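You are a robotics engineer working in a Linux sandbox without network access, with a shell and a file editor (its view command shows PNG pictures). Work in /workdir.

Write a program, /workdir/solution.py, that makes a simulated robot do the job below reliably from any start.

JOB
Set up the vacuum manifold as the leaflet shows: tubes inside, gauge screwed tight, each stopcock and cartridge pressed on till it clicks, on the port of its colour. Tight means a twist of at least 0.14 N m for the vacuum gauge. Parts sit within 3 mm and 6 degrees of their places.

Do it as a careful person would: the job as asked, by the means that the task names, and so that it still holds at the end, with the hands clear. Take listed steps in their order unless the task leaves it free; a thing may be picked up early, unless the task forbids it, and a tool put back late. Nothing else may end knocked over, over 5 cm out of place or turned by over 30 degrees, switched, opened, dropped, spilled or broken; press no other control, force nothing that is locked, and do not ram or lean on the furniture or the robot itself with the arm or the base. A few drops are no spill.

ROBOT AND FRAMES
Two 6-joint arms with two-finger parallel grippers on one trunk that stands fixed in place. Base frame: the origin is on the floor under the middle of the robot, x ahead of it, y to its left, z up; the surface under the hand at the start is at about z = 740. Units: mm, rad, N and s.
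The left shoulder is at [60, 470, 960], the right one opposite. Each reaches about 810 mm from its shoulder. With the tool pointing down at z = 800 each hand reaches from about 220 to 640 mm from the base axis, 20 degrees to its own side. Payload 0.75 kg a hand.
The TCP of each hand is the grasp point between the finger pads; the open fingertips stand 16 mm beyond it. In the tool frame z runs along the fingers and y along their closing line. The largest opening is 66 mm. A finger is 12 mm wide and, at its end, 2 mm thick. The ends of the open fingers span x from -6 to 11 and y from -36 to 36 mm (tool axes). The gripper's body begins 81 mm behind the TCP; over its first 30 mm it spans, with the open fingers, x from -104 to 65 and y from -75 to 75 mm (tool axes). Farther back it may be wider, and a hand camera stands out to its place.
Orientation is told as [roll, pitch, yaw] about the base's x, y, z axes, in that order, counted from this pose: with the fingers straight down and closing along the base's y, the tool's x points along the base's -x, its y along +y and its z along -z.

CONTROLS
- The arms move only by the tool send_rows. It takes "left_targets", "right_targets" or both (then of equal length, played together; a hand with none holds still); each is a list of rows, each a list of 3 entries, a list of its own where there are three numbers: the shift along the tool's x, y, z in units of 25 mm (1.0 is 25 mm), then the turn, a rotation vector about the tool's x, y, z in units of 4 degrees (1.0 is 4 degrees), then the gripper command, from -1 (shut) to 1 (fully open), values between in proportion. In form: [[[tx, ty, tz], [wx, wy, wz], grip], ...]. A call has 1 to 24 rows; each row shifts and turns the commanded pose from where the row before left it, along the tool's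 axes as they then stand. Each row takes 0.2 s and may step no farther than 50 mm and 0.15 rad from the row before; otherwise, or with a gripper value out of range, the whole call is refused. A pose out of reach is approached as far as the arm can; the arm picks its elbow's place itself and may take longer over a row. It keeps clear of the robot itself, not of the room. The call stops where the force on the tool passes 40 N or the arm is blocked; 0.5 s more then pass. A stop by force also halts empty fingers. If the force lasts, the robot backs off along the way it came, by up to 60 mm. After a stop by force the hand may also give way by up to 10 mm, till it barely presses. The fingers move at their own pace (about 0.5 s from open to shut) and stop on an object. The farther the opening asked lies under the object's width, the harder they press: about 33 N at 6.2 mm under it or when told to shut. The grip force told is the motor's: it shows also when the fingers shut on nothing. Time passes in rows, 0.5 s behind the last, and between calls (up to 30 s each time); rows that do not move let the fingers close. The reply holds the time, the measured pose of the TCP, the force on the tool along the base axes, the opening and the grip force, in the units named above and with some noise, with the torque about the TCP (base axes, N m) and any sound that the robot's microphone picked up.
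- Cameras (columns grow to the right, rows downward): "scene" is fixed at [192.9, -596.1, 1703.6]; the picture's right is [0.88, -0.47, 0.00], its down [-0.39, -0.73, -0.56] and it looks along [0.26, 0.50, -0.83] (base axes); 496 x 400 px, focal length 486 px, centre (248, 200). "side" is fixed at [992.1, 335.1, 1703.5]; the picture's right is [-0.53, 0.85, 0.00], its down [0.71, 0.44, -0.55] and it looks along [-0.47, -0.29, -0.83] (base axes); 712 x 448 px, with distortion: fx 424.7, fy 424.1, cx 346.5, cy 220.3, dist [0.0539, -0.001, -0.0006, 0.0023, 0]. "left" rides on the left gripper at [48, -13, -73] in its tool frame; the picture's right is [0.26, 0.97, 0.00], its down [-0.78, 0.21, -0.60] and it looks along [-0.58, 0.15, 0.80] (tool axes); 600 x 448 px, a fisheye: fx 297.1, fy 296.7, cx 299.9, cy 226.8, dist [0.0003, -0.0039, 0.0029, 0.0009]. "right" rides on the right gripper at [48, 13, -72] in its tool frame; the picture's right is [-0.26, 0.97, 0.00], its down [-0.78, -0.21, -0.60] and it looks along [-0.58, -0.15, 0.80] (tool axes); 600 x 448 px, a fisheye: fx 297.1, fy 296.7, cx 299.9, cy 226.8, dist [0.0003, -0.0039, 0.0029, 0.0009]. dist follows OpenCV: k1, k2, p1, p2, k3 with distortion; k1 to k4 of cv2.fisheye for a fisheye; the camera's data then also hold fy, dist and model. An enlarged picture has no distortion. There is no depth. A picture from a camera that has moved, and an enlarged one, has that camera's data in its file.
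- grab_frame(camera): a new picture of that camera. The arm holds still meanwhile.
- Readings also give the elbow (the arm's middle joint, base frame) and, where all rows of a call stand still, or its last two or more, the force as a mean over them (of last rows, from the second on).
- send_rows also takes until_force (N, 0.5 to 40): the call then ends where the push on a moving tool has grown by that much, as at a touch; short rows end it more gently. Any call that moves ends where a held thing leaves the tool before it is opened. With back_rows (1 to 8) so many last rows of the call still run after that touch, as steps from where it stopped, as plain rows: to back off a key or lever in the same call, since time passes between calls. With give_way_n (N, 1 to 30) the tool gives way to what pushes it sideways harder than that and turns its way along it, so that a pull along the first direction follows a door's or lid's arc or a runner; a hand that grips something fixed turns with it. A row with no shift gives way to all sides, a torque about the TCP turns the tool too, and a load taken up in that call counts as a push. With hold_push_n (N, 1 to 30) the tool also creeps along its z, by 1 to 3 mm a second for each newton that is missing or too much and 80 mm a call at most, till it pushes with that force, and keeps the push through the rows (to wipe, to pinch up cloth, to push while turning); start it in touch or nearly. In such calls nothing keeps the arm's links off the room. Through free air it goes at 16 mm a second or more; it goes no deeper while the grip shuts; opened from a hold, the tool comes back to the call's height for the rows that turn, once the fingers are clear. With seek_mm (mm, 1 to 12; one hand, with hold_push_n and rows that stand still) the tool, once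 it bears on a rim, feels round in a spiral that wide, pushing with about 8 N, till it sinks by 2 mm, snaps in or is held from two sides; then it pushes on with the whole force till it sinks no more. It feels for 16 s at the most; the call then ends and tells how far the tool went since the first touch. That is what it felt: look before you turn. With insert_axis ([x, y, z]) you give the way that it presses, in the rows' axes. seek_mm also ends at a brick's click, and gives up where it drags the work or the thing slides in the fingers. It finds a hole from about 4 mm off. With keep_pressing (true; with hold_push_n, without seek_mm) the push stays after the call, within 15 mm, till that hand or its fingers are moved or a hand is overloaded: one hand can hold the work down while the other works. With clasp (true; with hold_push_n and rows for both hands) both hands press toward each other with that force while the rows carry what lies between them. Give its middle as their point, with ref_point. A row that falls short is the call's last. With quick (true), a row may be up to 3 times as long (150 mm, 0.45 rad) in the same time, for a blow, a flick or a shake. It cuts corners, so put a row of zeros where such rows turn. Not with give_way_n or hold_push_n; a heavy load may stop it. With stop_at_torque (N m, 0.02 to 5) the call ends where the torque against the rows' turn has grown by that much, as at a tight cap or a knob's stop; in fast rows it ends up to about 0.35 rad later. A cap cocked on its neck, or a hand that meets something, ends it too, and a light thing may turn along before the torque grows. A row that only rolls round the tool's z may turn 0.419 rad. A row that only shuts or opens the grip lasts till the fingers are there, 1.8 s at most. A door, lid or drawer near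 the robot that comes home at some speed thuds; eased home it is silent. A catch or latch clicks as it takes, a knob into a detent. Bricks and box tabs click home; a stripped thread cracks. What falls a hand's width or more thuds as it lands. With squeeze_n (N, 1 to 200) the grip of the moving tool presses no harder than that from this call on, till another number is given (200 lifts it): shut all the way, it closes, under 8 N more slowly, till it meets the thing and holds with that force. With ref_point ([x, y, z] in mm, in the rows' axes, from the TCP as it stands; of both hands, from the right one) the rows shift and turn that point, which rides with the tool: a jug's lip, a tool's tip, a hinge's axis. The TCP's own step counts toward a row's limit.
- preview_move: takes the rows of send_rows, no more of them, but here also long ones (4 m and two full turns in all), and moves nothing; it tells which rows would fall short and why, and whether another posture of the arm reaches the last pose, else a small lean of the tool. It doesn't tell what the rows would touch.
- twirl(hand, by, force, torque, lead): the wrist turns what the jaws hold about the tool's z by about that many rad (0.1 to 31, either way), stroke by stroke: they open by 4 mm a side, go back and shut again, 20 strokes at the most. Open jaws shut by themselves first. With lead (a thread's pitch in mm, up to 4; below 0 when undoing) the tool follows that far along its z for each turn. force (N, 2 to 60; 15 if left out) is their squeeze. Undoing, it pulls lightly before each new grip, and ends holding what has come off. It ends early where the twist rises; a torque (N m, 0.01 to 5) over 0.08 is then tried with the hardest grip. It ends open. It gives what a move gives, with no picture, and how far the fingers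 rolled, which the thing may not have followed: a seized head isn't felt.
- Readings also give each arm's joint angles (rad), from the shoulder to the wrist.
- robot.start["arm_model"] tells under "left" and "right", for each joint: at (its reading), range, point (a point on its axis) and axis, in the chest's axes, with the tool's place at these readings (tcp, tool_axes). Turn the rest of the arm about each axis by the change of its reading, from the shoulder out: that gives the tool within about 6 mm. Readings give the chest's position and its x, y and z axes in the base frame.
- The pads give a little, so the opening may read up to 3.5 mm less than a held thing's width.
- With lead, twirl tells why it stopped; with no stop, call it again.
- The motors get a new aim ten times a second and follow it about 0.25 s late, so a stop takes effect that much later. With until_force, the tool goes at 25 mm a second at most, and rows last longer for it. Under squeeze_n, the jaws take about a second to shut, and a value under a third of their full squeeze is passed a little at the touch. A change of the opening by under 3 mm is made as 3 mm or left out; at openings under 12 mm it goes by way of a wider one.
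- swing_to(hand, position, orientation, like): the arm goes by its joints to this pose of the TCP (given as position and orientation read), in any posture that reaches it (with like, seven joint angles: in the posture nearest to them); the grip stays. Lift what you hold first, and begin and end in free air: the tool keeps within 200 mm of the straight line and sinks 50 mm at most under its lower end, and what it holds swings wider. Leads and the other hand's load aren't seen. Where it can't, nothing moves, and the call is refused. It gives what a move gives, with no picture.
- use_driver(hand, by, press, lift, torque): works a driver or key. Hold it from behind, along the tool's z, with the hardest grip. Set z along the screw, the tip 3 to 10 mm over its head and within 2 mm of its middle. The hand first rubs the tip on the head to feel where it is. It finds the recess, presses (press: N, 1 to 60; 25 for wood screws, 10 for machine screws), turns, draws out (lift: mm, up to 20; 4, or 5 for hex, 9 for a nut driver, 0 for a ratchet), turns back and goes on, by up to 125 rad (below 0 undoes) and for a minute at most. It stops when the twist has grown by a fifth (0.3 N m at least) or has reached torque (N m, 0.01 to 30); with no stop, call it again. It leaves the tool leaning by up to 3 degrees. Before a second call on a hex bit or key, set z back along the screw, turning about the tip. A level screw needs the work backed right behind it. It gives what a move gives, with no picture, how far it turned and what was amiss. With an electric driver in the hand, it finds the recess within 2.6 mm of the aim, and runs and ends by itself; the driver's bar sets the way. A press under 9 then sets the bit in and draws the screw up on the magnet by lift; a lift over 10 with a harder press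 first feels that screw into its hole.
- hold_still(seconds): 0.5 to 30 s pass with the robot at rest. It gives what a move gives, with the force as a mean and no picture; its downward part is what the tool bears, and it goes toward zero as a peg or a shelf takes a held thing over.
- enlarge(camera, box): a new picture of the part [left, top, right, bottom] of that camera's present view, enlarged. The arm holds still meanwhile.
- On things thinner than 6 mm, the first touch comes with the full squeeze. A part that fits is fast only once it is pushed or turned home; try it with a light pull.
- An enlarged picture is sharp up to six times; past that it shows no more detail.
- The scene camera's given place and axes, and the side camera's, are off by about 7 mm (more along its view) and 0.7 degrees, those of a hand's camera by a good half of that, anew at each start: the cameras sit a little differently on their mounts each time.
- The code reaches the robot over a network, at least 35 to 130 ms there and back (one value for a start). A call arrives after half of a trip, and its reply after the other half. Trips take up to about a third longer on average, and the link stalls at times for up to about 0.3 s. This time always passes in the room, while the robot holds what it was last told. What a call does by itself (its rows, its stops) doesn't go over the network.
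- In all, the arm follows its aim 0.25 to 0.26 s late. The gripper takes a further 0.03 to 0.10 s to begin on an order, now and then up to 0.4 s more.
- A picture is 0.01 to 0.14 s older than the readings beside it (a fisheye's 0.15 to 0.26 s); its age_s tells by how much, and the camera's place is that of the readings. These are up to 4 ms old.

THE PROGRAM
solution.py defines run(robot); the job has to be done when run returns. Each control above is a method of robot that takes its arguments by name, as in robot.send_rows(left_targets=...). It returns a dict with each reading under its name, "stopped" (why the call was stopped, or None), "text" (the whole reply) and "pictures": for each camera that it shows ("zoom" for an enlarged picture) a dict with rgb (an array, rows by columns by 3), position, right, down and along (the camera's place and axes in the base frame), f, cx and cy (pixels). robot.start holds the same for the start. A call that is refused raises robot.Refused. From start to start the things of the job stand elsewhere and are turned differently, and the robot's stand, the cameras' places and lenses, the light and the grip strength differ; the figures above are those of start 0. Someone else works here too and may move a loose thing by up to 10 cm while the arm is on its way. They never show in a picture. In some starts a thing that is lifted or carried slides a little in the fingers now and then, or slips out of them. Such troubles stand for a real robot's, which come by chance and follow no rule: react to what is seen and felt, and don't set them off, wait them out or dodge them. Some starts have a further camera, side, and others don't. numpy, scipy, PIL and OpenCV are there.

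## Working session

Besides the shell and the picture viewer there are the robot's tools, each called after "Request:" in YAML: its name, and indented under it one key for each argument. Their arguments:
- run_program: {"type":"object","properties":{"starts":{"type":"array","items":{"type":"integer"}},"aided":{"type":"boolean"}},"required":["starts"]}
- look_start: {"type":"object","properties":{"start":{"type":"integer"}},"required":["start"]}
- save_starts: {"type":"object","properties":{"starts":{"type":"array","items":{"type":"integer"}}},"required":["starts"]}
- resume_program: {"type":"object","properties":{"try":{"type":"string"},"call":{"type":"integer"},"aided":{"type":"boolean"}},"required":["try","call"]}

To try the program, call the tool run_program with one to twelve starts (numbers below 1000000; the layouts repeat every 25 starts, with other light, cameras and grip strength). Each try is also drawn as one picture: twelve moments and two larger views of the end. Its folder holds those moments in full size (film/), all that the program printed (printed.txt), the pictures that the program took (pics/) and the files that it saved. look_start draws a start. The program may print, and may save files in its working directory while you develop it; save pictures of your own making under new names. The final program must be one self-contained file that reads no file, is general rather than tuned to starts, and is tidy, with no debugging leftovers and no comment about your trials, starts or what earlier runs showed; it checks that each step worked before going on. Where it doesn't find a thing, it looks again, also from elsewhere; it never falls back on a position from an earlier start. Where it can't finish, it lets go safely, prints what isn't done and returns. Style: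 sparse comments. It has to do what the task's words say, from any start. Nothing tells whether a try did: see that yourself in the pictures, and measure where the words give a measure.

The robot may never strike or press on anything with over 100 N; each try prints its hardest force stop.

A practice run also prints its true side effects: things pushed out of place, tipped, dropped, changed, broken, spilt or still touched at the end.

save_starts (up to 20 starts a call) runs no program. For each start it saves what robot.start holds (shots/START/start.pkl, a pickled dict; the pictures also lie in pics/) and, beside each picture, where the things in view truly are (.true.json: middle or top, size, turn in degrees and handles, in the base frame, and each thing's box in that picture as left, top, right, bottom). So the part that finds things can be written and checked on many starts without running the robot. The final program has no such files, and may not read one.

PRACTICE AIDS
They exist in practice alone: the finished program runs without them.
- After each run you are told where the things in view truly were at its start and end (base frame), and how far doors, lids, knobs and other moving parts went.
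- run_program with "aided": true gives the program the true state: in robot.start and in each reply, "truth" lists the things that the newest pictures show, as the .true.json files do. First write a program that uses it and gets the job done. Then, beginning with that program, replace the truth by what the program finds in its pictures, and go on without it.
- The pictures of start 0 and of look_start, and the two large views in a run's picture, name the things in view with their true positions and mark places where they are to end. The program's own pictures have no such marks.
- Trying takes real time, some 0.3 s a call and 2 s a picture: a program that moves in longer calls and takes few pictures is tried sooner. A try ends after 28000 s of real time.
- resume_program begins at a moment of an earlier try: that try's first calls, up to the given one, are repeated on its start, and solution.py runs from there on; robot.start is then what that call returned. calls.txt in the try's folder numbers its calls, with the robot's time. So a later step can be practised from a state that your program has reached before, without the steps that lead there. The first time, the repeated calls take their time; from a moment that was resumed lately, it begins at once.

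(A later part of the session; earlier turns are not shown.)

```bash
cd /workdir; cat src/h_job.py
```

```text
# ---------------------------------------------------------------- the job

THREAD_TOP = -4.6  # the gauge's foot under the port's top as the thread begins
GAUGE_SEAT = -9.7
SOCKET = 9.0  # how deep a stopcock or a cartridge sits
STROKE = 2.6
TIGHT = 0.27  # N m as read, of which up to 0.1 is the wrist's friction


class Job(Handling):
    port_hues = gauge_port = None

    def prepare(self):
        for arm in self.arms:
            home = self.home(arm)
            angles = Rotation.from_matrix(home[:3, :3] @ DOWN).as_euler('xyz')
            self.call('swing_to', hand=arm.side, position=list(home[:3, 3]), orientation=list(angles),
                      like=[0, 0, 0, 1.7, 0, 1.4, 0])
            arm.aim = home
        self.jaws((self.left, OPEN), (self.right, OPEN))
        room = self.room
        for thing in room.things:
            room.forget(thing)
        for arm, things in ((self.left, [room.carrier, room.lid, room.tank]),
                            (self.right, [room.cocks, room.cartridges, room.tubes, room.tank])):
            side = np.sign(arm.shoulder[1])
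            points = [(x, side * y) for x, y in ((420, 300), (600, 320), (480, 80), (330, 200), (600, 200), (480, 450),
                                                 (660, 420), (330, 400), (400, 0))]
            for point in points:
                self.travel(arm, self.look_pose(arm, [*point, TABLE], 340))
                if self.calibrate_lens(arm):
                    break
            self.survey(arm, things, points)
            if room.tank.spot is not None:
                self.locate(arm, room.tank)
            self.park(arm)
        for thing in room.things:
            if thing.spot is None:
                raise Failed(f'the {thing.name} is not found')

    def tank_place(self):
        """A free place for the tank at which the right hand reaches all the ports and the left hand its middle."""
        tank, left, right = self.room.tank, self.left, self.right
        lid = RIM - LID_PLUG + PORT_TOP
        grips, options = [(*GAUGE_PORT, lid + 45), (*PORTS[0], lid + 95), np.add(KNOB, [0, 0, RIM + 15])], []
        for x, y, yaw in itertools.product(range(300, 500, 10), range(-60, 121, 10), range(-125, -50, 5)):
            T = shift(x, y, TABLE) @ spin(yaw)
            gauge, port, knob = apply(T, grips)
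            if apply(T, [(-130, -58, 0), (130, -58, 0)])[:, 0].min() > 240:
                cost = (3 * max(right.stretch(pinch(0, 0, gauge)) - 565, 0)
                        + max(right.stretch(pinch(right.bearing(port), 30, port)) - 560, 0)
                        + max(left.stretch(pinch(0, 0, knob)) - 570, 0)
                        + 0.03 * apart(T, tank.pose)[0] + 5 * apart(T, tank.pose)[1])
                options.append((cost, T))
        clearance = self.room.obstacles(skip=[tank])
        ring = Shape(8).rect(-130, 130, -58, 58, 0).points
        walls = np.vstack([ring + [0, 0, z] for z in (3, 14, 26, 45, 80)])
        best = np.inf, tank.pose
        for cost, T in sorted(options, key=lambda option: option[0]):
            if cost > best[0]:
                break
            least = clearance(apply(T, walls), table=False)
            if least > 8 and cost + 2 * max(25 - least, 0) < best[0]:
                way = np.vstack([apply(between(tank.pose, T, share), walls) for share in (0.2, 0.4, 0.6, 0.8)])
                if clearance(way, table=False) > 8:
                    best = cost + 2 * max(25 - least, 0), T
        return best[1]

    def grip_tank(self, goal):
        """Both hands take the tank by its end walls; tells whether they hold it."""
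        tank = self.room.tank
        clearance, tilts = self.room.obstacles(skip=[tank]), range(0, 50, 5)
        for arm, end in ((self.left, -125.7), (self.right, 125.7)):
            grips = [pinch(90, tilt, (end, 0, RIM - 16)) for tilt in tilts]
            # Near full stretch the joints' friction reads as a large force.
            merits = [min(0.5, *self.merits(arm, [tank.pose @ grip, goal @ grip], 34, 45, clearance))
                      - max(arm.stretch(tank.pose @ grip) - 470, 0) / 200 - lean / 400
                      for lean, grip in zip(tilts, grips)]
            before, grip = tank.pose, grips[np.argmax(merits)]
            seen = self.reach_for(arm, tank, grip, 34, 40)
            # The two hands may still disagree a little on where the tank is.
            if seen is None and (apart(before, tank.pose)[0] > 35 or self.reach_for(arm, tank, grip, 34, 40) is None):
                return False
        self.jaws((self.left, 0.0), (self.right, 0.0))
        return all(4 < arm.gap < 13 for arm in self.arms)

    def carry_tank(self, goal):
        """Slides the tank as long as an arm is far stretched, and lifts it a little for the rest of the way."""
        tank = self.room.tank
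        grips = {arm: inv(tank.pose) @ arm.place() for arm in self.arms}
        for _ in range(8):
            start = tank.pose
            count = int(max(apart(start, goal)[0], 130 * apart(start, goal)[1]) / 5) + 2
            poses = [start] * 3 + [between(start, goal, (i + 1) / count) for i in range(count)] + [goal] * 5
            stretch = np.max([[arm.stretch(T @ grips[arm]) for T in poses] for arm in self.arms], axis=0)
            lift = np.r_[0.35, 0.7, np.ones(count + 2), 0.7, 0.35, 0, 0] * np.clip((520 - stretch) / 40, 0, 1)
            poses = [shift(z=6 * share) @ T for share, T in zip(lift, poses)]
            with suppress(Stopped):
                self.send({arm: arm.rows_along([arm.solve(T @ grips[arm]) for T in poses], -5 * lift)
                           for arm in self.arms})
            tank.put(between(*(arm.place() @ inv(grips[arm]) for arm in self.arms), 0.5))
            if apart(tank.pose, goal)[0] < 12 or min(arm.gap for arm in self.arms) < 4:
                return

    def draw_tank(self):
        """Moves the tank to where the right hand can work on all of it."""
        tank = self.room.tank
        for _ in range(4):
            goal = self.tank_place()
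            if apart(tank.pose, goal)[0] < 20 and apart(tank.pose, goal)[1] < 0.2:
                return
            if self.grip_tank(goal):
                self.carry_tank(goal)
            self.jaws((self.left, 34), (self.right, 34))
            for arm in self.arms:
                self.rise(arm, 45)
            self.park(self.right)
            self.locate(self.left, tank)
        raise Failed('the tank cannot be drawn near')

    def grip_for(self, thing, point, opening, rise):
        """A grip of the left hand across the carrier or the lid that also suits its way into the tank."""
        arm, options = self.left, list(itertools.product((0, 180), range(0, 35, 5)))
        grips, over = [pinch(heading, tilt, point) for heading, tilt in options], shift(z=RIM) @ self.room.tank.pose
        merits = np.minimum(self.merits(arm, thing.pose @ grips, opening, rise, self.room.obstacles(skip=[thing])),
                            self.merits(arm, over @ grips, opening, 25, lambda _: 10))
        return grips[np.argmax(merits - np.array(options)[:, 1] / 150)]

    def draw_lid(self, distance):
        """Slides the lid toward the left shoulder by its middle port, which a leaning hand reaches from farther off."""
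        arm, lid = self.left, self.room.lid
        port, clearance = (*PORTS[3], PORT_TOP - 2.5), self.room.obstacles(skip=[lid])
        step = shift(*distance * unit((arm.shoulder - lid.pose[:3, 3]) * [1, 1, 0]))
        grips = [pinch(heading, tilt, port) for heading in (90, -90) for tilt in range(15, 60, 5)]
        merits = np.minimum(*(self.merits(arm, T @ grips, 27, 40, clearance) for T in (lid.pose, step @ lid.pose)))
        seen = self.reach_for(arm, lid, grips[merits.argmax()], 27, 40)
        if seen is None:
            return
        if self.close_on(arm, lid, seen, port, 17, [port]):
            self.slide(arm, step @ arm.place(), step=5, free=False)
            lid.put(arm.place() @ arm.held.pose)
        self.let_go(arm, 27, 50)

    def fetch(self, thing, point, width, opening, load):
        arm = self.left
        for _ in range(5):
            grip = self.grip_for(thing, point, opening, 60)
            if thing is self.room.lid and arm.stretch(thing.pose @ grip) > 580:
                self.draw_lid(arm.stretch(thing.pose @ grip) - 545)
                continue
            seen = self.reach_for(arm, thing, grip, opening, 40)
            if seen is None:
                continue
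            if self.close_on(arm, thing, seen, point, width, thing.body.corners()):
                thing.carried, arm.load = True, load
                self.rise(arm, 40)
                self.inspect(arm)
                return
            self.rise(arm, 40)
        raise Failed(f'the {thing.name} could not be taken')

    def watch(self):
        """Where the tank is for the left hand, from one picture of the right camera that also shows what is held."""
        arm, tank = self.left, self.room.tank
        here = arm.place() @ arm.held.pose
        X = inv(self.right.place() @ self.right.lens)
        corners = np.vstack([apply(here, arm.held.corners), apply(tank.pose, tank.body.corners())])
        view = self.picture(self.right, apply(X, corners))
        view.blockers.append((hand_solids(arm.gap), X @ arm.place(), 3.0))
        held = refit(view, arm.held.shape, X @ here, (4, 0.015), [range(-12, 13, 3)] * 2 + [(-4, 0, 4), [0], [0], [0]])
        seen = self.measure(self.right, tank, view, [(arm.held.cover, held.X, 1.0)])
        if seen is None:
            return None
        if held.score < 0.7:
            return tank.pose
        seen = level(here @ inv(self.right.place() @ self.right.lens @ held.X) @ seen)
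        # The table gives the height better than the picture does.
        return shift(z=tank.pose[2, 3] - seen[2, 3]) @ seen

    def hover(self, thing):
        """Brings what the left hand holds just over the tank's rim; gives the tank's pose."""
        arm, tank = self.left, self.room.tank
        for leeway in (12, 20, 30):
            before = tank.pose
            self.travel(self.right, self.look_pose(self.right, apply(before, [20, 0, RIM + 45]), 310, (35, 25)), OPEN)
            self.travel(arm, shift(z=RIM + 18) @ before @ inv(arm.held.pose))
            self.inspect(arm)
            seen = self.watch()
            if seen is not None and apart(seen, before)[0] < leeway:
                self.align(arm, seen, RIM + 12)
                closer = self.watch()
                return seen if closer is None or apart(closer, seen)[0] > 7 else closer
            self.park(arm)
            self.locate(self.right, tank)
        raise Failed(f'the {thing.name} could not be brought over the tank')

    def dip_in(self, rim, dip):
        """Dips one end of the held thing into the rim, leads it up to the wall there, and levels it lower down."""
        arm = self.left
        poses = [rim @ twist([x, 0, z, 0, np.radians(dip) * share, 0]) @ inv(arm.held.pose)
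                 for x, z, share in ((-3, 5 + 2 * dip, 1), (-3, -1, 1), (1, -2, 1), (1, -9, 0.5), (0, -15, 0))]
        self.slide(arm, poses[0], step=4)
        self.settle(arm, poses[0], arm.held.pose[:3, 3], 1.0, 4)
        self.follow(arm, arm.line([arm.place()] + poses[1:], 2), free=False)
        self.inspect(arm)
        return self.height_over(arm, rim) < -9 and lean_of(inv(rim) @ arm.place() @ arm.held.pose) < 2.2

    def set_in(self, thing, seat, dip, opening, rise):
        """Lowers the carrier or the lid onto its seat in the tank and lets go."""
        arm = self.left
        for aside in ASIDE:
            goal = self.hover(thing) @ shift(z=seat)
            if self.dip_in(goal @ shift(*aside, RIM - seat), dip):
                if RIM - seat > 25:
                    self.lower(arm, goal, 10, step=6)
                if self.lower(arm, goal, -3, push=1.5, step=2.5) < 4.5:
                    thing.stand(goal, TABLE + seat)
                    self.let_go(arm, opening, rise)
                    return
            self.lower(arm, goal, RIM - seat + 20)
        raise Failed(f'the {thing.name} does not go into the tank')

    def sits(self, arm, thing):
        """Looks whether the carrier or the lid lies level on its seat."""
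        seen = self.locate(arm, thing)
        return lean_of(seen) < 1.8 and abs(seen[2, 3] - thing.height) < 4

    def put_in_tank(self, thing, seat, dip, point, width, opening, rise, load):
        arm = self.left
        for _ in range(3):
            if thing.fallen and not arm.held:
                self.park(self.right)
                far, angle = apart(self.locate(arm, thing), shift(z=seat) @ self.room.tank.pose)
                if far < 9 and angle < 0.04:
                    thing.stand(thing.pose, TABLE + seat)
                    if self.sits(arm, thing):
                        return self.park(arm)
            if not arm.held:
                self.fetch(thing, point, width, opening, load)
            self.set_in(thing, seat, dip, opening - 2, rise)
            if self.sits(arm, thing):
                return self.park(arm)
        raise Failed(f'the {thing.name} does not sit in the tank')

    def put_carrier(self):
        self.put_in_tank(self.room.carrier, TANK_FLOOR, 4.5, KNOB, 18, 32, 70, 1.5)

    def centre_carrier(self):
        """The carrier has some play, and the tubes push it aside: slides it back to the middle of the tank."""
        arm, tank, carrier = self.left, self.room.tank, self.room.carrier
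        holes = np.c_[PORTS, np.zeros(len(PORTS))]
        self.park(self.right)
        for leeway in (1.3, 1.6, 2.0, 2.4, 2.8):
            rim, seen = self.locate(arm, tank), self.measure(arm, carrier)
            seen = self.locate(arm, carrier) if seen is None else seen
            miss, turn = (apply(rim, [0, 0, RIM]) - apply(seen, [0, 0, 30]))[:2], wrap(yaw_of(rim) - yaw_of(seen))
            if np.abs(apply(shift(*miss) @ seen @ spin(turn), holes) - apply(seen, holes)).max() < leeway:
                return
            seen = self.reach_for(arm, carrier, self.grip_for(carrier, KNOB_TOP, 28, 40), 28, 45)
            if seen is not None and self.close_on(arm, carrier, seen, KNOB_TOP, 18, [KNOB_TOP]):
                goal = shift(*miss) @ seen @ spin(turn) @ inv(arm.held.pose)
                self.slide(arm, goal)
                self.settle(arm, goal, arm.held.pose[:3, 3], 0.7)
                self.let_go(arm, 28, 50)
        raise Failed('the tube carrier cannot be centred')

    def put_lid(self):
        self.put_in_tank(self.room.lid, RIM - LID_PLUG, 2.5, BAR, 29.5, 46, 50, 3.5)

    def take(self, rack, key, seat, opening, depth):
        """The right hand takes a part out of its rack, in a grip that also suits its seat."""
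        if key not in rack.parts:
            self.stand_up(rack, key)
        arm, (kind, position) = self.right, rack.parts[key]
        part, tilts = Part(kind), [0] if kind is GAUGE else range(15, 50, 5)
        headings = HEADINGS[np.abs(wrap(2 * HEADINGS)) <= 50] if kind is STOPCOCK else HEADINGS
        for _ in range(4):
            clearance, options = self.room.obstacles(without=key), []
            for tilt in tilts:
                grips = [pinch(heading, tilt, kind.point) for heading in headings]
                here = self.merits(arm, rack.pose @ shift(*position) @ grips, opening, 60, clearance)
                there = self.merits(arm, seat @ grips, opening, depth + 20, clearance)
                merits = np.minimum(here, there if kind is STOPCOCK else there.max()) + 0.05 * here
                options.append((merits.max() - abs(tilt - 27) / 100, tilt, grips[merits.argmax()]))
            local = shift(*position) @ max(options)[2]
            seen = self.reach_for(arm, rack, local, opening, kind.length - kind.grip + 20)
            if seen is None:
                continue
            if self.close_on(arm, part, seen @ shift(*position), kind.point, 2 * kind.radius, kind.corners):
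                del rack.parts[key]
                self.room.part, part.carried = part, True
                self.rise(arm, rack.body.points[:, 2].max() - kind.foot + 12, 5)
                self.inspect(arm)
                return
            self.rise(arm, 40)
        raise Failed(f'a {kind.name} could not be taken')

    def facing(self, thing, seat, opening, depth):
        """The seat of the held round part, turned to where the hand has most room."""
        seats = np.array([seat @ spin(heading) for heading in HEADINGS])
        poses = thing.pose @ seats @ inv(self.right.held.pose)
        return seats[self.merits(self.right, poses, opening, depth + 20, self.room.obstacles()).argmax()]

    def put_tube(self, i):
        arm, carrier = self.right, self.room.carrier
        position = (*PORTS[i], 4.0)
        if not arm.held:
            self.take(self.room.tubes, ('tube', 4 - i), carrier.pose @ shift(*position) @ shift(z=12), 27, RIM - 20)
        for aside in ASIDE:
            seat = self.facing(carrier, shift(*position) @ shift(*aside, 12), 27, RIM - 20) @ shift(z=-12)
            goal = self.present(arm, carrier, seat, [RIM - TANK_FLOOR + 12, HOLE_TOP + 4])
            self.align(arm, goal, HOLE_TOP + 1, 1.4)
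            if self.lower(arm, goal, HOLE_TOP - 16) < HOLE_TOP - 10:
                self.lower(arm, goal, 10)
                carrier.parts['tube', i] = TUBE, position
                self.let_go(arm, 22, 60)
                return
            self.rise(arm, 30)
        raise Failed('a tube does not go into the carrier')

    def roll(self, goal, height, angle, push=0.0, step=0.1):
        """Rolls the right wrist to this angle, with the gauge's axis kept on the port's."""
        arm = self.right
        yaw, turn = yaw_of(inv(goal) @ arm.place() @ arm.held.pose), angle - arm.q[5]
        turns = np.linspace(0, np.degrees(turn), int(abs(turn) / step) + 2)[1:]
        path = [arm.solve(goal @ shift(z=height) @ spin(yaw - t) @ inv(arm.held.pose)) for t in turns]
        with suppress(Stopped):
            self.send({arm: arm.rows_along(path, push) + arm.still(2)})

    def twist_felt(self):
        return self.right.reply['right_wrist_torque'][2]

    def start_gauge(self):
        """Sets the held gauge into its port and turns it into the thread; gives the port's pose."""
        arm, lid = self.right, self.room.lid
        for aside in ASIDE:
            seat = shift(*np.add(GAUGE_PORT, aside), PORT_TOP)
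            seat = seat @ spin(np.degrees(arm.solve(lid.pose @ seat @ inv(arm.held.pose))[5] + STROKE))
            goal = self.present(arm, lid, seat, [30, 8])
            self.align(arm, goal, 4)
            self.lower(arm, goal, THREAD_TOP - 1, push=1.5, step=2)
            if self.height_over(arm, goal) < THREAD_TOP + 2.5:
                arm.held.fast = True
                self.roll(goal, THREAD_TOP - 1.5, STROKE, push=2)
                self.inspect(arm)
                if self.height_over(arm, goal) < THREAD_TOP + 1.2:
                    return goal
                self.roll(goal, THREAD_TOP + 3, -STROKE - 0.3)
                arm.held.fast = False
            self.rise(arm, 25)
        raise Failed('the gauge does not find its thread')

    def tighten_gauge(self, goal):
        """Screws the gauge down stroke by stroke, in a grip that slips before the thread could strip."""
        arm = self.right
        for stroke in range(1, 9):
            height = max(THREAD_TOP - 1.25 * stroke, GAUGE_SEAT)
            self.jaws((arm, 52))
            self.roll(goal, height, -STROKE, step=0.13)
            self.jaws((arm, 0.0), squeeze_n=22 if stroke < 5 else 30)
            if arm.gap < 34:
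                arm.held.lost = True
                raise Lost('the gauge has come out of its port')
            tight = 0
            for _ in range(20):
                if arm.q[5] > (STROKE + 0.2 if tight else STROKE - 0.3):
                    break
                turn = 0.15 if tight else min(1.0 if stroke > 1 else 2.5, STROKE - arm.q[5])
                self.roll(goal, height - 1, arm.q[5] + turn, push=0.5, step=0.04 if tight else 0.08)
                tight = tight + 1 if self.twist_felt() > TIGHT else 0
                if tight > 1:
                    return
        raise Failed('the gauge does not get tight')

    def put_gauge(self):
        arm, lid = self.right, self.room.lid
        if self.port_hues is None:
            self.port_hues = self.read_colours(lid, range(len(PORTS)))
        if not arm.held:
            self.take(self.room.cocks, ('gauge', 0), lid.pose @ shift(*GAUGE_PORT, PORT_TOP), 56, 20)
        if not arm.held.fast:
            self.gauge_port = self.start_gauge()
        self.tighten_gauge(self.gauge_port)
        lid.parts['gauge', 0] = GAUGE, (*GAUGE_PORT, PORT_TOP + GAUGE_SEAT)
        self.let_go(arm, 56, 45)

    def read_colours(self, thing, keys):
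        """The hues, as complex numbers, of these ports or parts of the thing."""
        thing.hues = {}
        self.locate(self.right, thing, lambda: all(abs(thing.hues.get(key, 0)) > 0.08 for key in keys))
        return np.array([thing.hues[key] for key in keys])

    def match(self, rack):
        """For each port, the key of the rack's part that has its colour."""
        keys = [key for key, (kind, _) in rack.parts.items() if kind is not GAUGE]
        misses = np.abs(np.angle(np.outer(self.port_hues, self.read_colours(rack, keys).conj())))
        return [keys[j] for j in linear_sum_assignment(misses ** 2)[1]]

    def press(self, goal, kind):
        """Presses the held part down and eases off again, harder each time, till it clicks."""
        arm = self.right
        for push in (10, 13, 16, 19):
            # A stopcock cannot be turned once it has clicked.
            if kind is STOPCOCK and self.inspect(arm) and abs(yaw_of(inv(goal) @ arm.place() @ arm.held.pose)) > 1.5:
                self.lower(arm, goal, 0.5, push=1, step=2)
            seated = arm.solve(shift(z=-0.5) @ goal @ inv(arm.held.pose))
            ramp = push * np.array([0.3, 0.5, 0.7, 0.85, 1, 1, 1, 1, 0.7, 0.4, 0.15, 0.05])
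            self.heard = ''
            with suppress(Stopped):
                self.follow(arm, [seated] * len(ramp), ramp, free=False)
            if 'snap' in self.heard or 'click' in self.heard:
                return True
            if self.height_over(arm, goal) < -2.5:
                self.inspect(arm)
        return False

    def straighten(self):
        """A cartridge has some play in its socket: sets it upright before it is let go."""
        arm = self.right
        for _ in range(3):
            if not self.inspect(arm) or lean_of(arm.place() @ arm.held.pose) < 1.1:
                return
            with suppress(Stopped):
                self.lower(arm, level(arm.place() @ arm.held.pose), 0, push=1, step=1)

    def put_part(self, rack, kind, i, height):
        """Presses the part that has the colour of port i home at this height of the lid."""
        arm, lid, opening = self.right, self.room.lid, 34
        if not rack.order:
            rack.order = self.match(rack)
        if not arm.held:
            self.take(rack, rack.order[i], lid.pose @ shift(*PORTS[i], height), opening - 2, SOCKET)
        for aside in ASIDE:
            seat = shift(*np.add(PORTS[i], aside), height)
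            if kind is CARTRIDGE:
                seat = self.facing(lid, seat, opening, SOCKET)
            goal, short = self.insert(arm, lid, seat, SOCKET)
            if short < SOCKET - 2 and self.press(goal, kind):
                lid.parts[kind.name, i] = kind, (*PORTS[i], height)
                if kind is CARTRIDGE:
                    self.straighten()
                self.let_go(arm, opening, 50)
                return
            self.rise(arm, 25)
        raise Failed(f'a {kind.name} does not click in')

    def put_cock(self, i):
        self.put_part(self.room.cocks, STOPCOCK, i, PORT_TOP - SOCKET)

    def put_cartridge(self, i):
        self.put_part(self.room.cartridges, CARTRIDGE, i, PORT_TOP + STOPCOCK.length - 2 * SOCKET)

    def check(self):
        """Looks whether the lid still lies on the tank and each port bears the cartridge of its colour."""
        lid = self.room.lid
        hues = self.read_colours(lid, [(CARTRIDGE.name, i) for i in range(len(PORTS))])
        if np.abs(np.angle(hues / self.port_hues)).max() > 0.6 or not self.sits(self.right, lid):
            raise Failed('the manifold does not look as it should')
        self.park(self.right)

    def regain(self):
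        """Brings the hands into free air after a mishap, and notes what has fallen."""
        for arm in self.arms:
            held = arm.held
            if held and (held.lost or not held.thing.carried):
                if held.thing.carried:
                    held.thing.drop(held.last)
                self.let_go(arm, min(arm.gap + 20, OPEN), 20)
            elif not held and arm.grip == 0:
                self.jaws((arm, min(arm.gap + 20, OPEN)))
        for arm in self.arms:
            if not (arm.held and arm.held.fast):
                self.back_off(arm)
        if self.right.held and self.right.held.thing.fallen:
            self.set_down(self.right, self.right.held.origin)

    def attempt(self, step, *arguments):
        """Does a step, and takes it up again after a mishap."""
        for _ in range(4):
            try:
                return step(*arguments)
            except Failed as failure:
                print('Trying again:', failure)
                with suppress(Failed):
                    self.regain()
        return step(*arguments)

    def give_up(self):
        with suppress(Failed):
            self.regain()
        for arm in self.arms:
            with suppress(Failed):
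                if arm.held and arm.held.fast:
                    self.let_go(arm, OPEN, 50)
                elif arm.held:
                    self.set_down(arm, arm.held.origin)
                self.park(arm)

    def steps(self):
        def each(name, step):
            return [(f'{name} {i + 1}', step, i) for i in range(len(PORTS))]

        return [('finding the things', self.prepare), ('drawing the tank near', self.draw_tank),
                ('tube carrier', self.put_carrier), *each('tube', self.put_tube),
                ('centring the carrier', self.centre_carrier), ('lid', self.put_lid), ('gauge', self.put_gauge),
                *each('stopcock', self.put_cock), *each('cartridge', self.put_cartridge), ('last check', self.check)]


def run(robot):
    job = Job(robot)
    steps = job.steps()
    for i, (_, step, *arguments) in enumerate(steps):
        try:
            job.attempt(step, *arguments)
        except Exception as failure:
            print(f'Stopped: {failure}. Not done:', ', '.join(name for name, *_ in steps[i:]))
            job.give_up()
            return
    print('The manifold is set up.')
```

```bash
cd /workdir; cat src/g_handling.py src/f_skills.py
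```

```text
# ---------------------------------------------------------------- handling

HEADINGS = np.arange(-180, 180, 10.0)
ASIDE = [(0, 0), (0, 0), (0, 1), (0, -1), (1, 0), (-1, 0)]  # offsets of the aim from try to try


def pinch(heading, tilt, point):
    """The tool's pose that pinches this point."""
    return tool(heading, tilt, point) @ shift(z=-PINCH)


class Handling(Skills):
    """Taking things, checking how they sit in the fingers, and setting them into others."""

    @staticmethod
    def merits(arm, poses, opening, rise, clearance):
        """How well the hand gets to each pose of the tool and up from it."""
        points, merits = hand_points(opening, arm.lens[:3, 3]), []
        for T in poses:
            merit = min(arm.ease(T), arm.ease(shift(z=rise) @ T), 1.0)
            if merit > -0.3:
                merit = min(merit, (clearance(apply(T, points)) - 2) / 6)
            merits.append(merit - abs(wrap(yaw_of(T) + 180 - arm.bearing(T[:3, 3]))) / 600)
        return np.array(merits)

    def reach_for(self, arm, thing, local, opening, rise):
        """Brings the open fingers round a point of the thing; gives the thing's pose, or None if it has been moved."""
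        before = thing.pose
        self.travel(arm, shift(z=rise) @ before @ local, OPEN)
        seen = self.measure(arm, thing)
        if seen is None or apart(before, thing.pose)[0] > 7:
            self.locate(arm, thing)
            seen = None
        if apart(before, thing.pose)[0] > 10 or apart(before, thing.pose)[1] > 0.08:
            return None
        if seen is None:
            seen = thing.pose
            self.travel(arm, shift(z=rise) @ seen @ local, OPEN)
        arm.grip = opening
        self.slide(arm, shift(z=rise - 4) @ seen @ local, step=3)
        self.slide(arm, seen @ local, step=6)
        closer = self.measure(arm, thing)
        seen = seen if closer is None or apart(closer @ local, seen @ local)[0] > 5 else closer
        self.settle(arm, seen @ local, tolerance=1.0, tries=4)
        return seen

    def close_on(self, arm, thing, stand, point, width, corners):
        """Shuts the fingers on a thing at the pose stand, and tells whether they hold it."""
        self.jaws((arm, 0.0))
        if not width - 5 < arm.gap < width + 4:
            self.jaws((arm, width + 12))
            return False
        held = inv(arm.place()) @ stand
        arm.held = Held(thing, stand, shift(y=-apply(held, point)[1]) @ held, point, corners)
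        return True

    def rise(self, arm, height, step=8.0):
        here = arm.place()
        self.slide(arm, self.raised(arm, here, here[2, 3] + height), step, free=False)

    def back_off(self, arm):
        """Rises till the hand and what it holds are clear of everything."""
        clearance, points, here = self.room.obstacles(), arm.outline(), arm.place()
        heights = range(0, 161, 20)
        self.rise(arm, next((h for h in heights if clearance(apply(shift(z=h) @ here, points)) > 15), heights[-1]))

    def inspect(self, arm, view=None):
        """Measures how the held thing sits in the fingers; tells whether it was seen there."""
        held = arm.held
        if view is None:
            view = self.picture(arm, apply(inv(arm.lens) @ held.pose, held.corners))
        view.blockers = view.blockers[:1]
        across = unit(held.pose[1, :3] * [1, 1, 0])
        frame = pose(np.c_[np.cross(across, UP), across, UP], held.point)
        moves = [range(-8, 9, 2), [0], range(-16, 11, 2), [0], np.arange(-0.3, 0.31, 0.04), [0]]
        fit = refit(view, held.shape, inv(arm.lens) @ held.pose, (3, 0.6, 3, 0.015, 0.06, 0.015), moves, frame)
        if fit.score < 0.55 or fit.count < 20:
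            return False
        turn = lever_turn(view, fit.X) if held.shape is STOPCOCK.shape else None
        held.pose = arm.lens @ fit.X @ spin(turn or 0.0)
        return True

    def present(self, arm, thing, seat, heights):
        """Brings the held thing over its seat in the other, lower after each look; gives the seat's pose."""
        steady = False
        for leeway in (7, 12, 20):
            goal = thing.pose @ seat
            for i, height in enumerate(heights):
                over = shift(z=height) @ goal @ inv(arm.held.pose)
                if i:
                    self.slide(arm, over, step=5)
                else:
                    self.travel(arm, over)
                self.inspect(arm)
                seen = self.measure(arm, thing)
                if not i and (not steady if seen is None else apart(seen @ seat, goal)[0] > leeway):
                    break
                goal = goal if seen is None else seen @ seat
            else:
                return goal
            steady = apart(self.locate(arm, thing) @ seat, goal)[0] < 4
        raise Failed(f'the {thing.name} is not seen past the {arm.held.name}')

    def align(self, arm, goal, height, tolerance=1.0):
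        self.settle(arm, shift(z=height) @ goal @ inv(arm.held.pose), arm.held.pose[:3, 3], tolerance)

    def height_over(self, arm, goal):
        return (inv(goal) @ arm.place() @ arm.held.pose)[2, 3]

    def lower(self, arm, goal, height, push=0.0, step=4.0):
        """Moves the held thing straight to a height over the goal; gives the height that it got to."""
        path = arm.line([arm.place(), shift(z=height) @ goal @ inv(arm.held.pose)], step)
        self.follow(arm, path + path[-1:], np.r_[np.linspace(arm.push, push, len(path)), push], free=False)
        return self.height_over(arm, goal)

    def insert(self, arm, thing, seat, depth):
        """Leads the held part into a hole of this depth; gives the seat's pose and the part's height over it."""
        goal = self.present(arm, thing, seat, [depth + 25, depth + 5])
        self.align(arm, goal, depth + 2, 1.1)
        self.lower(arm, goal, depth - 4, step=2)
        return goal, self.lower(arm, goal, 0, push=2.5, step=2)

    def let_go(self, arm, opening, rise):
        """Opens the fingers and draws them up and back from what they held."""
        arm.load, arm.held = 0.0, None
        self.jaws((arm, arm.grip))
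        here = arm.place()
        self.jaws((arm, opening))
        back = here @ shift(z=-rise / 2)
        self.follow(arm, arm.line([here, back, self.raised(arm, back, here[2, 3] + rise)], 6), free=False)

    def set_down(self, arm, goal):
        thing = arm.held.thing
        self.travel(arm, shift(z=40) @ goal @ inv(arm.held.pose))
        self.inspect(arm)
        self.align(arm, goal, 32)
        with suppress(Stopped):
            self.lower(arm, goal, -1, push=1.5)
        thing.drop(goal)
        self.let_go(arm, min(arm.gap + 16, OPEN), 60)

    @staticmethod
    def landings(part, grip, tilt):
        """Poses of a part on the table near its place, as the tool sets it down at this tilt."""
        spots = sorted(itertools.product(range(300, 561, 40), range(-460, -139, 40)),
                       key=lambda spot: np.linalg.norm(spot - part.spot[:2]))
        for spot, heading in itertools.product(spots, range(-180, 180, 30)):
            T = pinch(heading, tilt, (*spot, TABLE)) @ inv(grip)
            yield shift(z=TABLE - apply(T, part.kind.corners)[:, 2].min()) @ T

    def righting(self, part, slot, opening):
        """A grip on a fallen part, the pose to set it down in, and whether that is its slot or a step toward it."""
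        arm, kind, clearance = self.right, part.kind, self.room.obstacles(skip=[part])
        lying = shift(z=max(TABLE + 4 - apply(part.pose, part.body.points)[:, 2].min(), 0)) @ part.pose

        def merits(poses):
            return self.merits(arm, poses, opening, 45, clearance)

        options = []
        for tilt in range(-175, 181, 5):
            grips = np.array([pinch(heading, tilt, kind.point) for heading in HEADINGS])
            slopes = (lying @ grips)[:, 2]
            usable = (slopes[:, 2] < -0.62) & (slopes[:, 0] < 0.72) & (np.abs(slopes[:, 1]) < 0.15)
            options += sorted(zip(merits(lying @ grips[usable]), HEADINGS[usable], itertools.repeat(tilt)))[-1:]
        for lean, (merit, heading, tilt) in itertools.product((0, 90, 180), sorted(options, reverse=True)):
            grip, rest = pinch(heading, tilt, kind.point), tilt - np.sign(tilt) * lean
            if merit < 0.1 or not -45 <= rest <= 50:
                continue
            if lean == 0:
                goals = slot @ np.array([spin(yaw) for yaw in ([0] if kind is STOPCOCK else HEADINGS)])
                there = merits(goals @ grip)
                if there.max() > 0.1:
                    return grip, goals[there.argmax()], True
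                continue
            later = np.array([pinch(heading + yaw, way * (lean - 45), kind.point)
                              for yaw in (0, 180) for way in (1, -1)])
            for goal in self.landings(part, grip, rest):
                if (merits([goal @ grip])[0] > 0.3 and clearance(apply(goal, kind.corners), table=False) > 30
                        and merits(goal @ later).max() > 0.5):
                    return grip, goal, False
        raise Failed(f'the fallen {kind.name} is out of reach')

    def stands_in(self, rack, key):
        """Looks whether a part stands in its slot."""
        arm, (kind, position) = self.right, rack.slots[key]
        slot = self.locate(arm, rack) @ shift(*position)
        X = inv(arm.place() @ arm.lens) @ slot
        view = self.picture(arm, apply(X, kind.corners))
        self.add_blockers(arm, view, self.room.part)
        fit = refit(view, kind.shape, X, (1.5, 0.04), [[0]] * 3 + [np.linspace(-0.12, 0.12, 9)] * 2 + [[0]])
        return fit.score > 0.65 and fit.count > 25

    def stand_up(self, rack, key):
        """Finds a fallen part and stands it in its rack again, by way of the table if it must be turned over."""
        arm, part, (kind, position) = self.right, self.room.part, rack.slots[key]
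        opening = 2 * kind.radius + 16
        for _ in range(8):
            if self.stands_in(rack, key):
                break
            self.locate(arm, part)
            grip, goal, upright = self.righting(part, rack.pose @ shift(*position), opening)
            seen = self.reach_for(arm, part, grip, opening, 40)
            if seen is None or not self.close_on(arm, part, seen, kind.point, 2 * kind.radius, kind.corners):
                self.back_off(arm)
                continue
            part.carried = True
            self.rise(arm, 35)
            self.inspect(arm)
            if not upright:
                self.set_down(arm, goal)
            elif self.slot_in(rack, inv(rack.pose) @ goal, opening):
                break
        else:
            raise Failed(f'the fallen {kind.name} cannot be stood up')
        rack.parts[key], self.room.part = (kind, position), None

    def slot_in(self, rack, seat, opening):
        arm, depth = self.right, rack.body.points[:, 2].max() - seat[2, 3]
        for aside in ASIDE:
            if self.insert(arm, rack, seat @ shift(*aside), depth)[1] < 4:
                self.let_go(arm, opening, 50)
                return True
            self.rise(arm, depth + 15)
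        self.set_down(arm, arm.held.origin)
        return False


# ---------------------------------------------------------------- moving and looking

LOOKS = [(0, 0, 260), (-40, 0, 340), (60, 0, 340), (0, 90, 320), (0, -90, 320), (-40, 50, 240), (-40, -50, 240)]
SWEEP = np.array(list(itertools.product((280, 430, 580), range(-600, 601, 150))))


class Skills:
    """Moves and looks of both hands."""

    def __init__(self, robot):
        self.robot = robot
        self.left, self.right = self.arms = [Arm(robot, 'left'), Arm(robot, 'right')]
        self.room = Room(self.arms)
        self.heard = ''

    def call(self, control, **arguments):
        try:
            reply = getattr(self.robot, control)(**arguments)
        except self.robot.Refused as refusal:
            raise Failed(f'{control} was refused: {refusal}') from None
        for arm in self.arms:
            arm.take(reply)
        self.heard += reply['text']
        return reply

    def send(self, rows, **options):
        """Plays the rows of one hand or of both together."""
        count = max(map(len, rows.values()))
        rows = {arm: mine + arm.still(count - len(mine)) for arm, mine in rows.items()}
        for first in range(0, count, 24):
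            try:
                reply = self.call('send_rows', **{arm.side + '_targets': mine[first:first + 24]
                                                  for arm, mine in rows.items()}, **options)
                for arm in filter(lambda arm: arm.held, self.arms):
                    leaving = arm in rows and 'left the tool' in (reply['stopped'] or '')
                    if leaving or arm.gap >= 4:
                        arm.held.last = arm.place() @ arm.held.pose
                    if leaving or arm.gap < 4:
                        arm.held.lost = True
                        raise Lost(f'the {arm.held.name} has slipped out of the fingers')
                if reply['stopped']:
                    raise Stopped(reply['stopped'])
            except Failed:
                for arm in rows:
                    arm.aim = arm.felt_aim()
                raise

    def follow(self, arm, path, push=0.0, free=True):
        self.send({arm: arm.rows_along(path, push) + arm.still(1)})
        if free:
            arm.learn()

    def slide(self, arm, goal, step=8.0, push=0.0, free=True):
        self.follow(arm, arm.line([arm.place(), goal], step), push, free)

    def settle(self, arm, goal, point=(0, 0, PINCH), tolerance=0.8, tries=6):
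        """Corrects the pose till a point that rides with the tool is at its goal."""
        for _ in range(tries):
            here = arm.place()
            miss = apply(goal, point) - apply(here, point)
            if np.hypot(*miss[:2]) < tolerance and abs(miss[2]) < 2.5 and apart(here, goal)[1] < 0.015:
                return
            self.slide(arm, goal)

    def jaws(self, *openings, squeeze_n=200):
        """Sets the opening of each (arm, mm) with the joints' friction unloaded."""
        rows = {}
        for arm, opening in openings:
            rows[arm] = arm.rows_to(arm.lead(arm.q, 0.0))
            arm.grip, arm.push = opening, 0.0
            rows[arm] += arm.still(5 if squeeze_n == 200 else 8)
        self.send(rows, squeeze_n=squeeze_n)

    def travel(self, arm, goal, opening=None):
        """Goes to a pose by way of a height at which the hand and its load clear everything."""
        if arm.stretch(goal) > 600:
            raise Failed(f'the {arm.side} hand cannot reach {goal[:3, 3].round()}')
        clearance, points = self.room.obstacles(), arm.outline(max(arm.gap, opening or 0))
        start = arm.place()
        enough = min(15, clearance(apply(start, points)) - 1, clearance(apply(goal, points)) - 1)
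        best = -np.inf, None
        for rise in (0, 20, 45, 80, 130):
            top = max(start[2, 3], goal[2, 3]) + rise
            over, above = (self.raised(arm, T, top if rise else T[2, 3]) for T in (start, goal))
            a, b = arm.solve(over), arm.solve(above)
            count = int(max(apart(over, above)[0] / 22, np.abs(b - a).max() / 0.08)) + 2
            shares = np.linspace(0, 1, count + 1)[1:]
            path = [a + (b - a) * s for s in (shares + (1 - np.cos(np.pi * shares)) / 2) / 2]
            if rise:
                path = arm.line([start, over], 15) + path + arm.line([above, goal], 12)
            least = clearance(np.vstack([apply(arm.place(q), points) for q in path]))
            best = max(best, (least, path), key=lambda option: option[0])
            if least >= enough:
                break
        if best[0] < min(enough, 3):
            raise Failed(f'the {arm.side} hand has no clear way to {goal[:3, 3].round()}')
        if opening is not None:
            arm.grip = opening
        self.follow(arm, best[1])

    @staticmethod
    def raised(arm, T, height):
        """The pose T at this height, drawn in toward the shoulder as far as needed to reach it."""
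        high = shift(z=height - T[2, 3]) @ T
        inward = unit((arm.shoulder - apply(high, arm.wrist)) * [1, 1, 0])
        for _ in range(40):
            if arm.stretch(high) <= max(590, arm.stretch(T)) + 0.01:
                break
            high = shift(*4 * inward) @ high
        return high

    @staticmethod
    def home(arm):
        return tool(0, 0, arm.shoulder * [1, 0.9, 1] + [270, 0, 30])

    def park(self, arm):
        self.travel(arm, self.home(arm))

    def picture(self, arm, points=None):
        """A view of the hand's camera, enlarged round some points (in the camera's frame) if any are given."""
        if points is None:
            picture = self.robot.grab_frame(camera=arm.side)['pictures'][arm.side]
        else:
            size = arm.fisheye.size
            pixels = arm.fisheye.project(points).clip(0, size)
            low, high = pixels.min(0), pixels.max(0)
            side = np.clip((high - low).max() + 30, 120, size[1])
            corner = np.clip((low + high - side) / 2, 0, size - side)
            box = [int(corner[0]), int(corner[1]), int(corner[0] + side), int(corner[1] + side)]
            picture = self.robot.enlarge(camera=arm.side, box=box)['pictures']['zoom']
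        view = View(picture, arm.place() @ arm.lens)
        view.blockers.append((hand_solids(arm.gap), inv(arm.lens), 0.8))
        return view

    def calibrate_lens(self, arm):
        """Finds where the camera sits on the hand from the outline of the open fingers."""
        shape, X = finger_edges(arm.gap), inv(arm.lens)
        view = self.picture(arm, apply(X, shape.points))
        view.blockers = []
        guesses = [X @ shift(*step) for step in itertools.product(np.arange(-9, 10, 2.0), repeat=3)]
        fits = [Fit(view, shape, guess, (8, 0.005), floor=8) for guess in best_guesses(view, shape, X, guesses, 4)]
        fit = max(fits, key=lambda fit: fit.score)
        if fit.score > 0.8:
            arm.flange = arm.flange @ arm.lens @ fit.X
            arm.lens = inv(fit.X)
        return fit.score > 0.8

    def look_pose(self, arm, point, distance, tilts=(0, 12, 24, 36)):
        """A pose from which the point is seen past the fingertips."""
        sight = arm.lens[:3, 3] + distance * unit(np.array([-0.33, -0.006 * arm.lens[1, 3], 0.94]))
        headings = (0, 20, -20, 45, -45, 80, -80) if tilts[0] == 0 else arm.bearing(point) + np.array([-15, 0, 15])
        poses = [tool(heading, tilt, point) @ shift(*-sight) for tilt in tilts for heading in headings]
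        return next((T for T in poses if arm.ease(T) > 0.4), max(poses, key=arm.ease))

    def add_blockers(self, arm, view, target):
        blockers = [(thing.shape(), inv(view.camera) @ thing.pose, 1.0)
                    for thing in self.room.standing() if thing is not target]
        if arm.held:
            blockers.append((arm.held.cover, inv(arm.lens) @ arm.held.pose, 1.0))
        view.blockers = view.blockers[:1] + blockers

    @staticmethod
    def paints(view, X, rack):
        """Colours of the parts in a rack, by their keys."""
        eye, colours = inv(X)[:3, 3], {}
        for key, (kind, position) in rack.parts.items():
            if kind is not GAUGE:
                z, radius, _ = kind.bands[0]
                toward = np.degrees(np.arctan2(eye[1] - position[1], eye[0] - position[0]))
                points = np.array([apply(shift(*position) @ spin(toward + a), [radius, 0, z + dz])
                                   for a in (-45, -20, 0, 20, 45) for dz in (-1.5, 0, 1.5)])
                points = points[~rack.shape(key).hides(points, eye, 0.3)]
                colours[key] = view.colour(apply(X, points)) if len(points) > 4 else None
        return colours

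    def colours(self, view, thing, X):
        """The colours in sight of the lid's ports or of the parts in a rack."""
        colours = {} if thing is self.room.carrier else self.paints(view, X, thing)
        if thing is self.room.lid and not thing.parts:
            rings = [Shape().ring(PORT_TOP, 6.5, x, y).points for x, y in PORTS]
            colours = {i: view.colour(apply(X, ring)) for i, ring in enumerate(rings)}
        return {key: colour for key, colour in colours.items() if colour is not None}

    @staticmethod
    def plausible(view, thing, fit, least):
        T = view.camera @ fit.X
        return fit.score > least and fit.count >= 60 and lean_of(T) < 8 and abs(T[2, 3] - thing.height) < 22

    def hunt(self, arm, view, thing, centre, radius, yaws):
        """Searches a view for the thing near a point; gives the fit, or None."""
        self.add_blockers(arm, view, thing)
        shape = thing.shape()
        fits = [Fit(view, shape, inv(view.camera) @ T, (15, 0.06))
                for T in search(view, shape, thing.height, centre, radius, yaws)]
        for fit in sorted(fits, key=lambda fit: -fit.score * fit.share ** 0.5):
            if fit.share > 0.55 and self.plausible(view, thing, fit, 0.6):
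                fit = best_slot(view, shape, fit, thing.pitch)
                vivid = [saturation(colour) > 0.3 for colour in self.colours(view, thing, fit.X).values()]
                painted = not vivid or (np.mean(vivid) >= 0.5) == (thing is not self.room.tubes)
                if fit.score > 0.68 and painted and self.room.vacant(thing, view.camera @ fit.X):
                    return fit
        return None

    def survey(self, arm, things, points):
        """Looks at one point after the other till all the things are found."""
        for point, least in zip(points, np.linspace(0.8, 0.7, len(points))):
            missing = [thing for thing in things if thing.spot is None]
            if not missing:
                return
            self.travel(arm, self.look_pose(arm, [*point, TABLE], 340))
            view = self.picture(arm)
            for thing in missing:
                yaws = np.arange(-90 - thing.turns / 2, -90 + thing.turns / 2, 3.0)
                fit = self.hunt(arm, view, thing, point, 160, yaws)
                if fit:
                    thing.put(view.camera @ fit.X)
                    self.room.record(arm, thing, fit)
                    view.camera = arm.place() @ arm.lens
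            for thing in missing:
                if thing.spot is not None and self.look_at(arm, thing, *LOOKS[0], least) is None:
                    self.room.forget(thing)

    def measure(self, arm, thing, view=None, blockers=(), pitch=0, least=0.66):
        """The thing's pose as the hand sees it from where it is, or None if it is not near its place."""
        if thing.fallen:
            return self.close_up(arm, thing, thing.pose, 0.25, nearly(thing.pose, (-0.1, 0, 0.1)))
        shape = thing.shape()
        if view is None:
            view = self.picture(arm, apply(inv(arm.place() @ arm.lens) @ thing.pose, shape.points))
        self.add_blockers(arm, view, thing)
        view.blockers += blockers
        moves = [range(-15, 16, 3), range(-15, 16, 3), [0], [0], [0], (-0.05, 0, 0.05)]
        fit = best_slot(view, shape, refit(view, shape, inv(view.camera) @ thing.pose, (5, 0.025), moves), pitch)
        if not self.plausible(view, thing, fit, least):
            return None
        self.room.record(arm, thing, fit)
        seen = arm.place() @ arm.lens @ fit.X
        far, angle = apart(seen, thing.pose)
        if far > 4 or angle > 0.03:
            self.room.sightings.pop()
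            self.room.put(thing, seen)
            self.room.record(arm, thing, fit)
        for key, colour in self.colours(view, thing, fit.X).items():
            thing.hues[key] = thing.hues.get(key, 0) + saturation(colour) ** 2 * np.exp(1j * hue(colour))
        return arm.place() @ arm.lens @ fit.X

    def fit_fallen(self, view, thing, groups, plane):
        """Fits of a fallen thing near the likeliest poses of each group, the best first."""
        fits = [Fit(view, thing.body, inv(view.camera) @ T, (9, 0.17), frame=thing.middle)
                for poses in groups for T in scan(view, thing.body, poses, plane)]
        fits = [fit for fit in fits if self.room.possible(thing, view.camera[:3, 3], view.camera @ fit.X)]
        merits = [(fit.score - 0.45) * fit.total * thing.credit(view, fit.X) * (fit.share > 0.25) for fit in fits]
        return [fits[i] for i in np.argsort(merits)[::-1] if merits[i] > 0]

    def close_up(self, arm, thing, T, least, *turns):
        """Tries a fallen thing in each set of turns at several depths near the pose T; gives its pose, or None."""
        middle = (T @ thing.middle)[:3, 3]
        view = self.picture(arm, apply(inv(arm.place() @ arm.lens), 2 * apply(T, thing.body.points) - middle))
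        self.add_blockers(arm, view, thing)
        places = [middle + share * (middle - view.camera[:3, 3]) for share in np.linspace(-0.09, 0.09, 7)]
        groups = [[shift(*place) @ R @ inv(thing.middle) for R in some] for place in places for some in turns]
        fits = self.fit_fallen(view, thing, groups, view.camera)
        if not fits or fits[0].score < 0.65 or fits[0].count < 40 or fits[0].share < least:
            return None
        thing.put(view.camera @ fits[0].X)
        return thing.pose

    def find_fallen(self, arm, thing):
        """Searches round the place of the fall, and looks closely at the likeliest finds; gives the thing's pose."""
        tiles = np.array(list(itertools.product(range(-150, 151, 50), repeat=2)))
        fall = (thing.pose @ thing.middle)[:2, 3]
        for centre in [fall, *SWEEP[np.argsort(np.linalg.norm(SWEEP - fall, axis=1))]]:
            look = self.look_pose(arm, [*centre, TABLE + 50], 270)
            if arm.ease(look) < 0:
                continue
            self.travel(arm, look, OPEN)
            view, places = self.picture(arm), []
            groups = [self.room.lying(thing, place) for place in centre + tiles]
            for fit in self.fit_fallen(view, thing, groups, np.eye(4)):
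                T = view.camera @ fit.X
                place = (T @ thing.middle)[:2, 3]
                if len(places) < 3 and all(np.linalg.norm(place - other) > 25 for other in places):
                    places.append(place)
                    turns = thing.rests(), nearly(T, np.linspace(-0.3, 0.3, 5))
                    if self.close_up(arm, thing, T, 0.6, *turns) is not None:
                        return thing.pose
        raise Failed(f'the {thing.name} is not found after its fall')

    def look_at(self, arm, thing, dx, dy, distance, least=0.66):
        """Looks at the whole thing from above and searches for it if it has been moved; gives its pose, or None."""
        centre, middle = thing.spot[:2], thing.height + 0.6 * thing.body.points[:, 2].max()
        self.travel(arm, self.look_pose(arm, [centre[0] + dx, centre[1] + dy, middle], distance),
                    None if arm.held else OPEN)
        seen = self.measure(arm, thing, pitch=thing.pitch, least=least)
        if seen is not None:
            return seen
        view = self.picture(arm)
        fit = self.hunt(arm, view, thing, centre, 150, thing.spot[3] + np.arange(-60, 61, 3.0))
        if not fit:
            return None
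        before = thing.pose
        self.room.put(thing, view.camera @ fit.X)
        seen = self.measure(arm, thing, least=least)
        if seen is None:
            self.room.put(thing, before)
        return seen

    def locate(self, arm, thing, enough=lambda: True):
        """Looks at the thing from one side after the other till it is seen well enough."""
        if thing.fallen:
            return self.find_fallen(arm, thing)
        for look in LOOKS:
            seen = self.look_at(arm, thing, *look)
            if seen is not None and enough():
                return seen
        raise Failed(f'the {thing.name} is not seen well')
```

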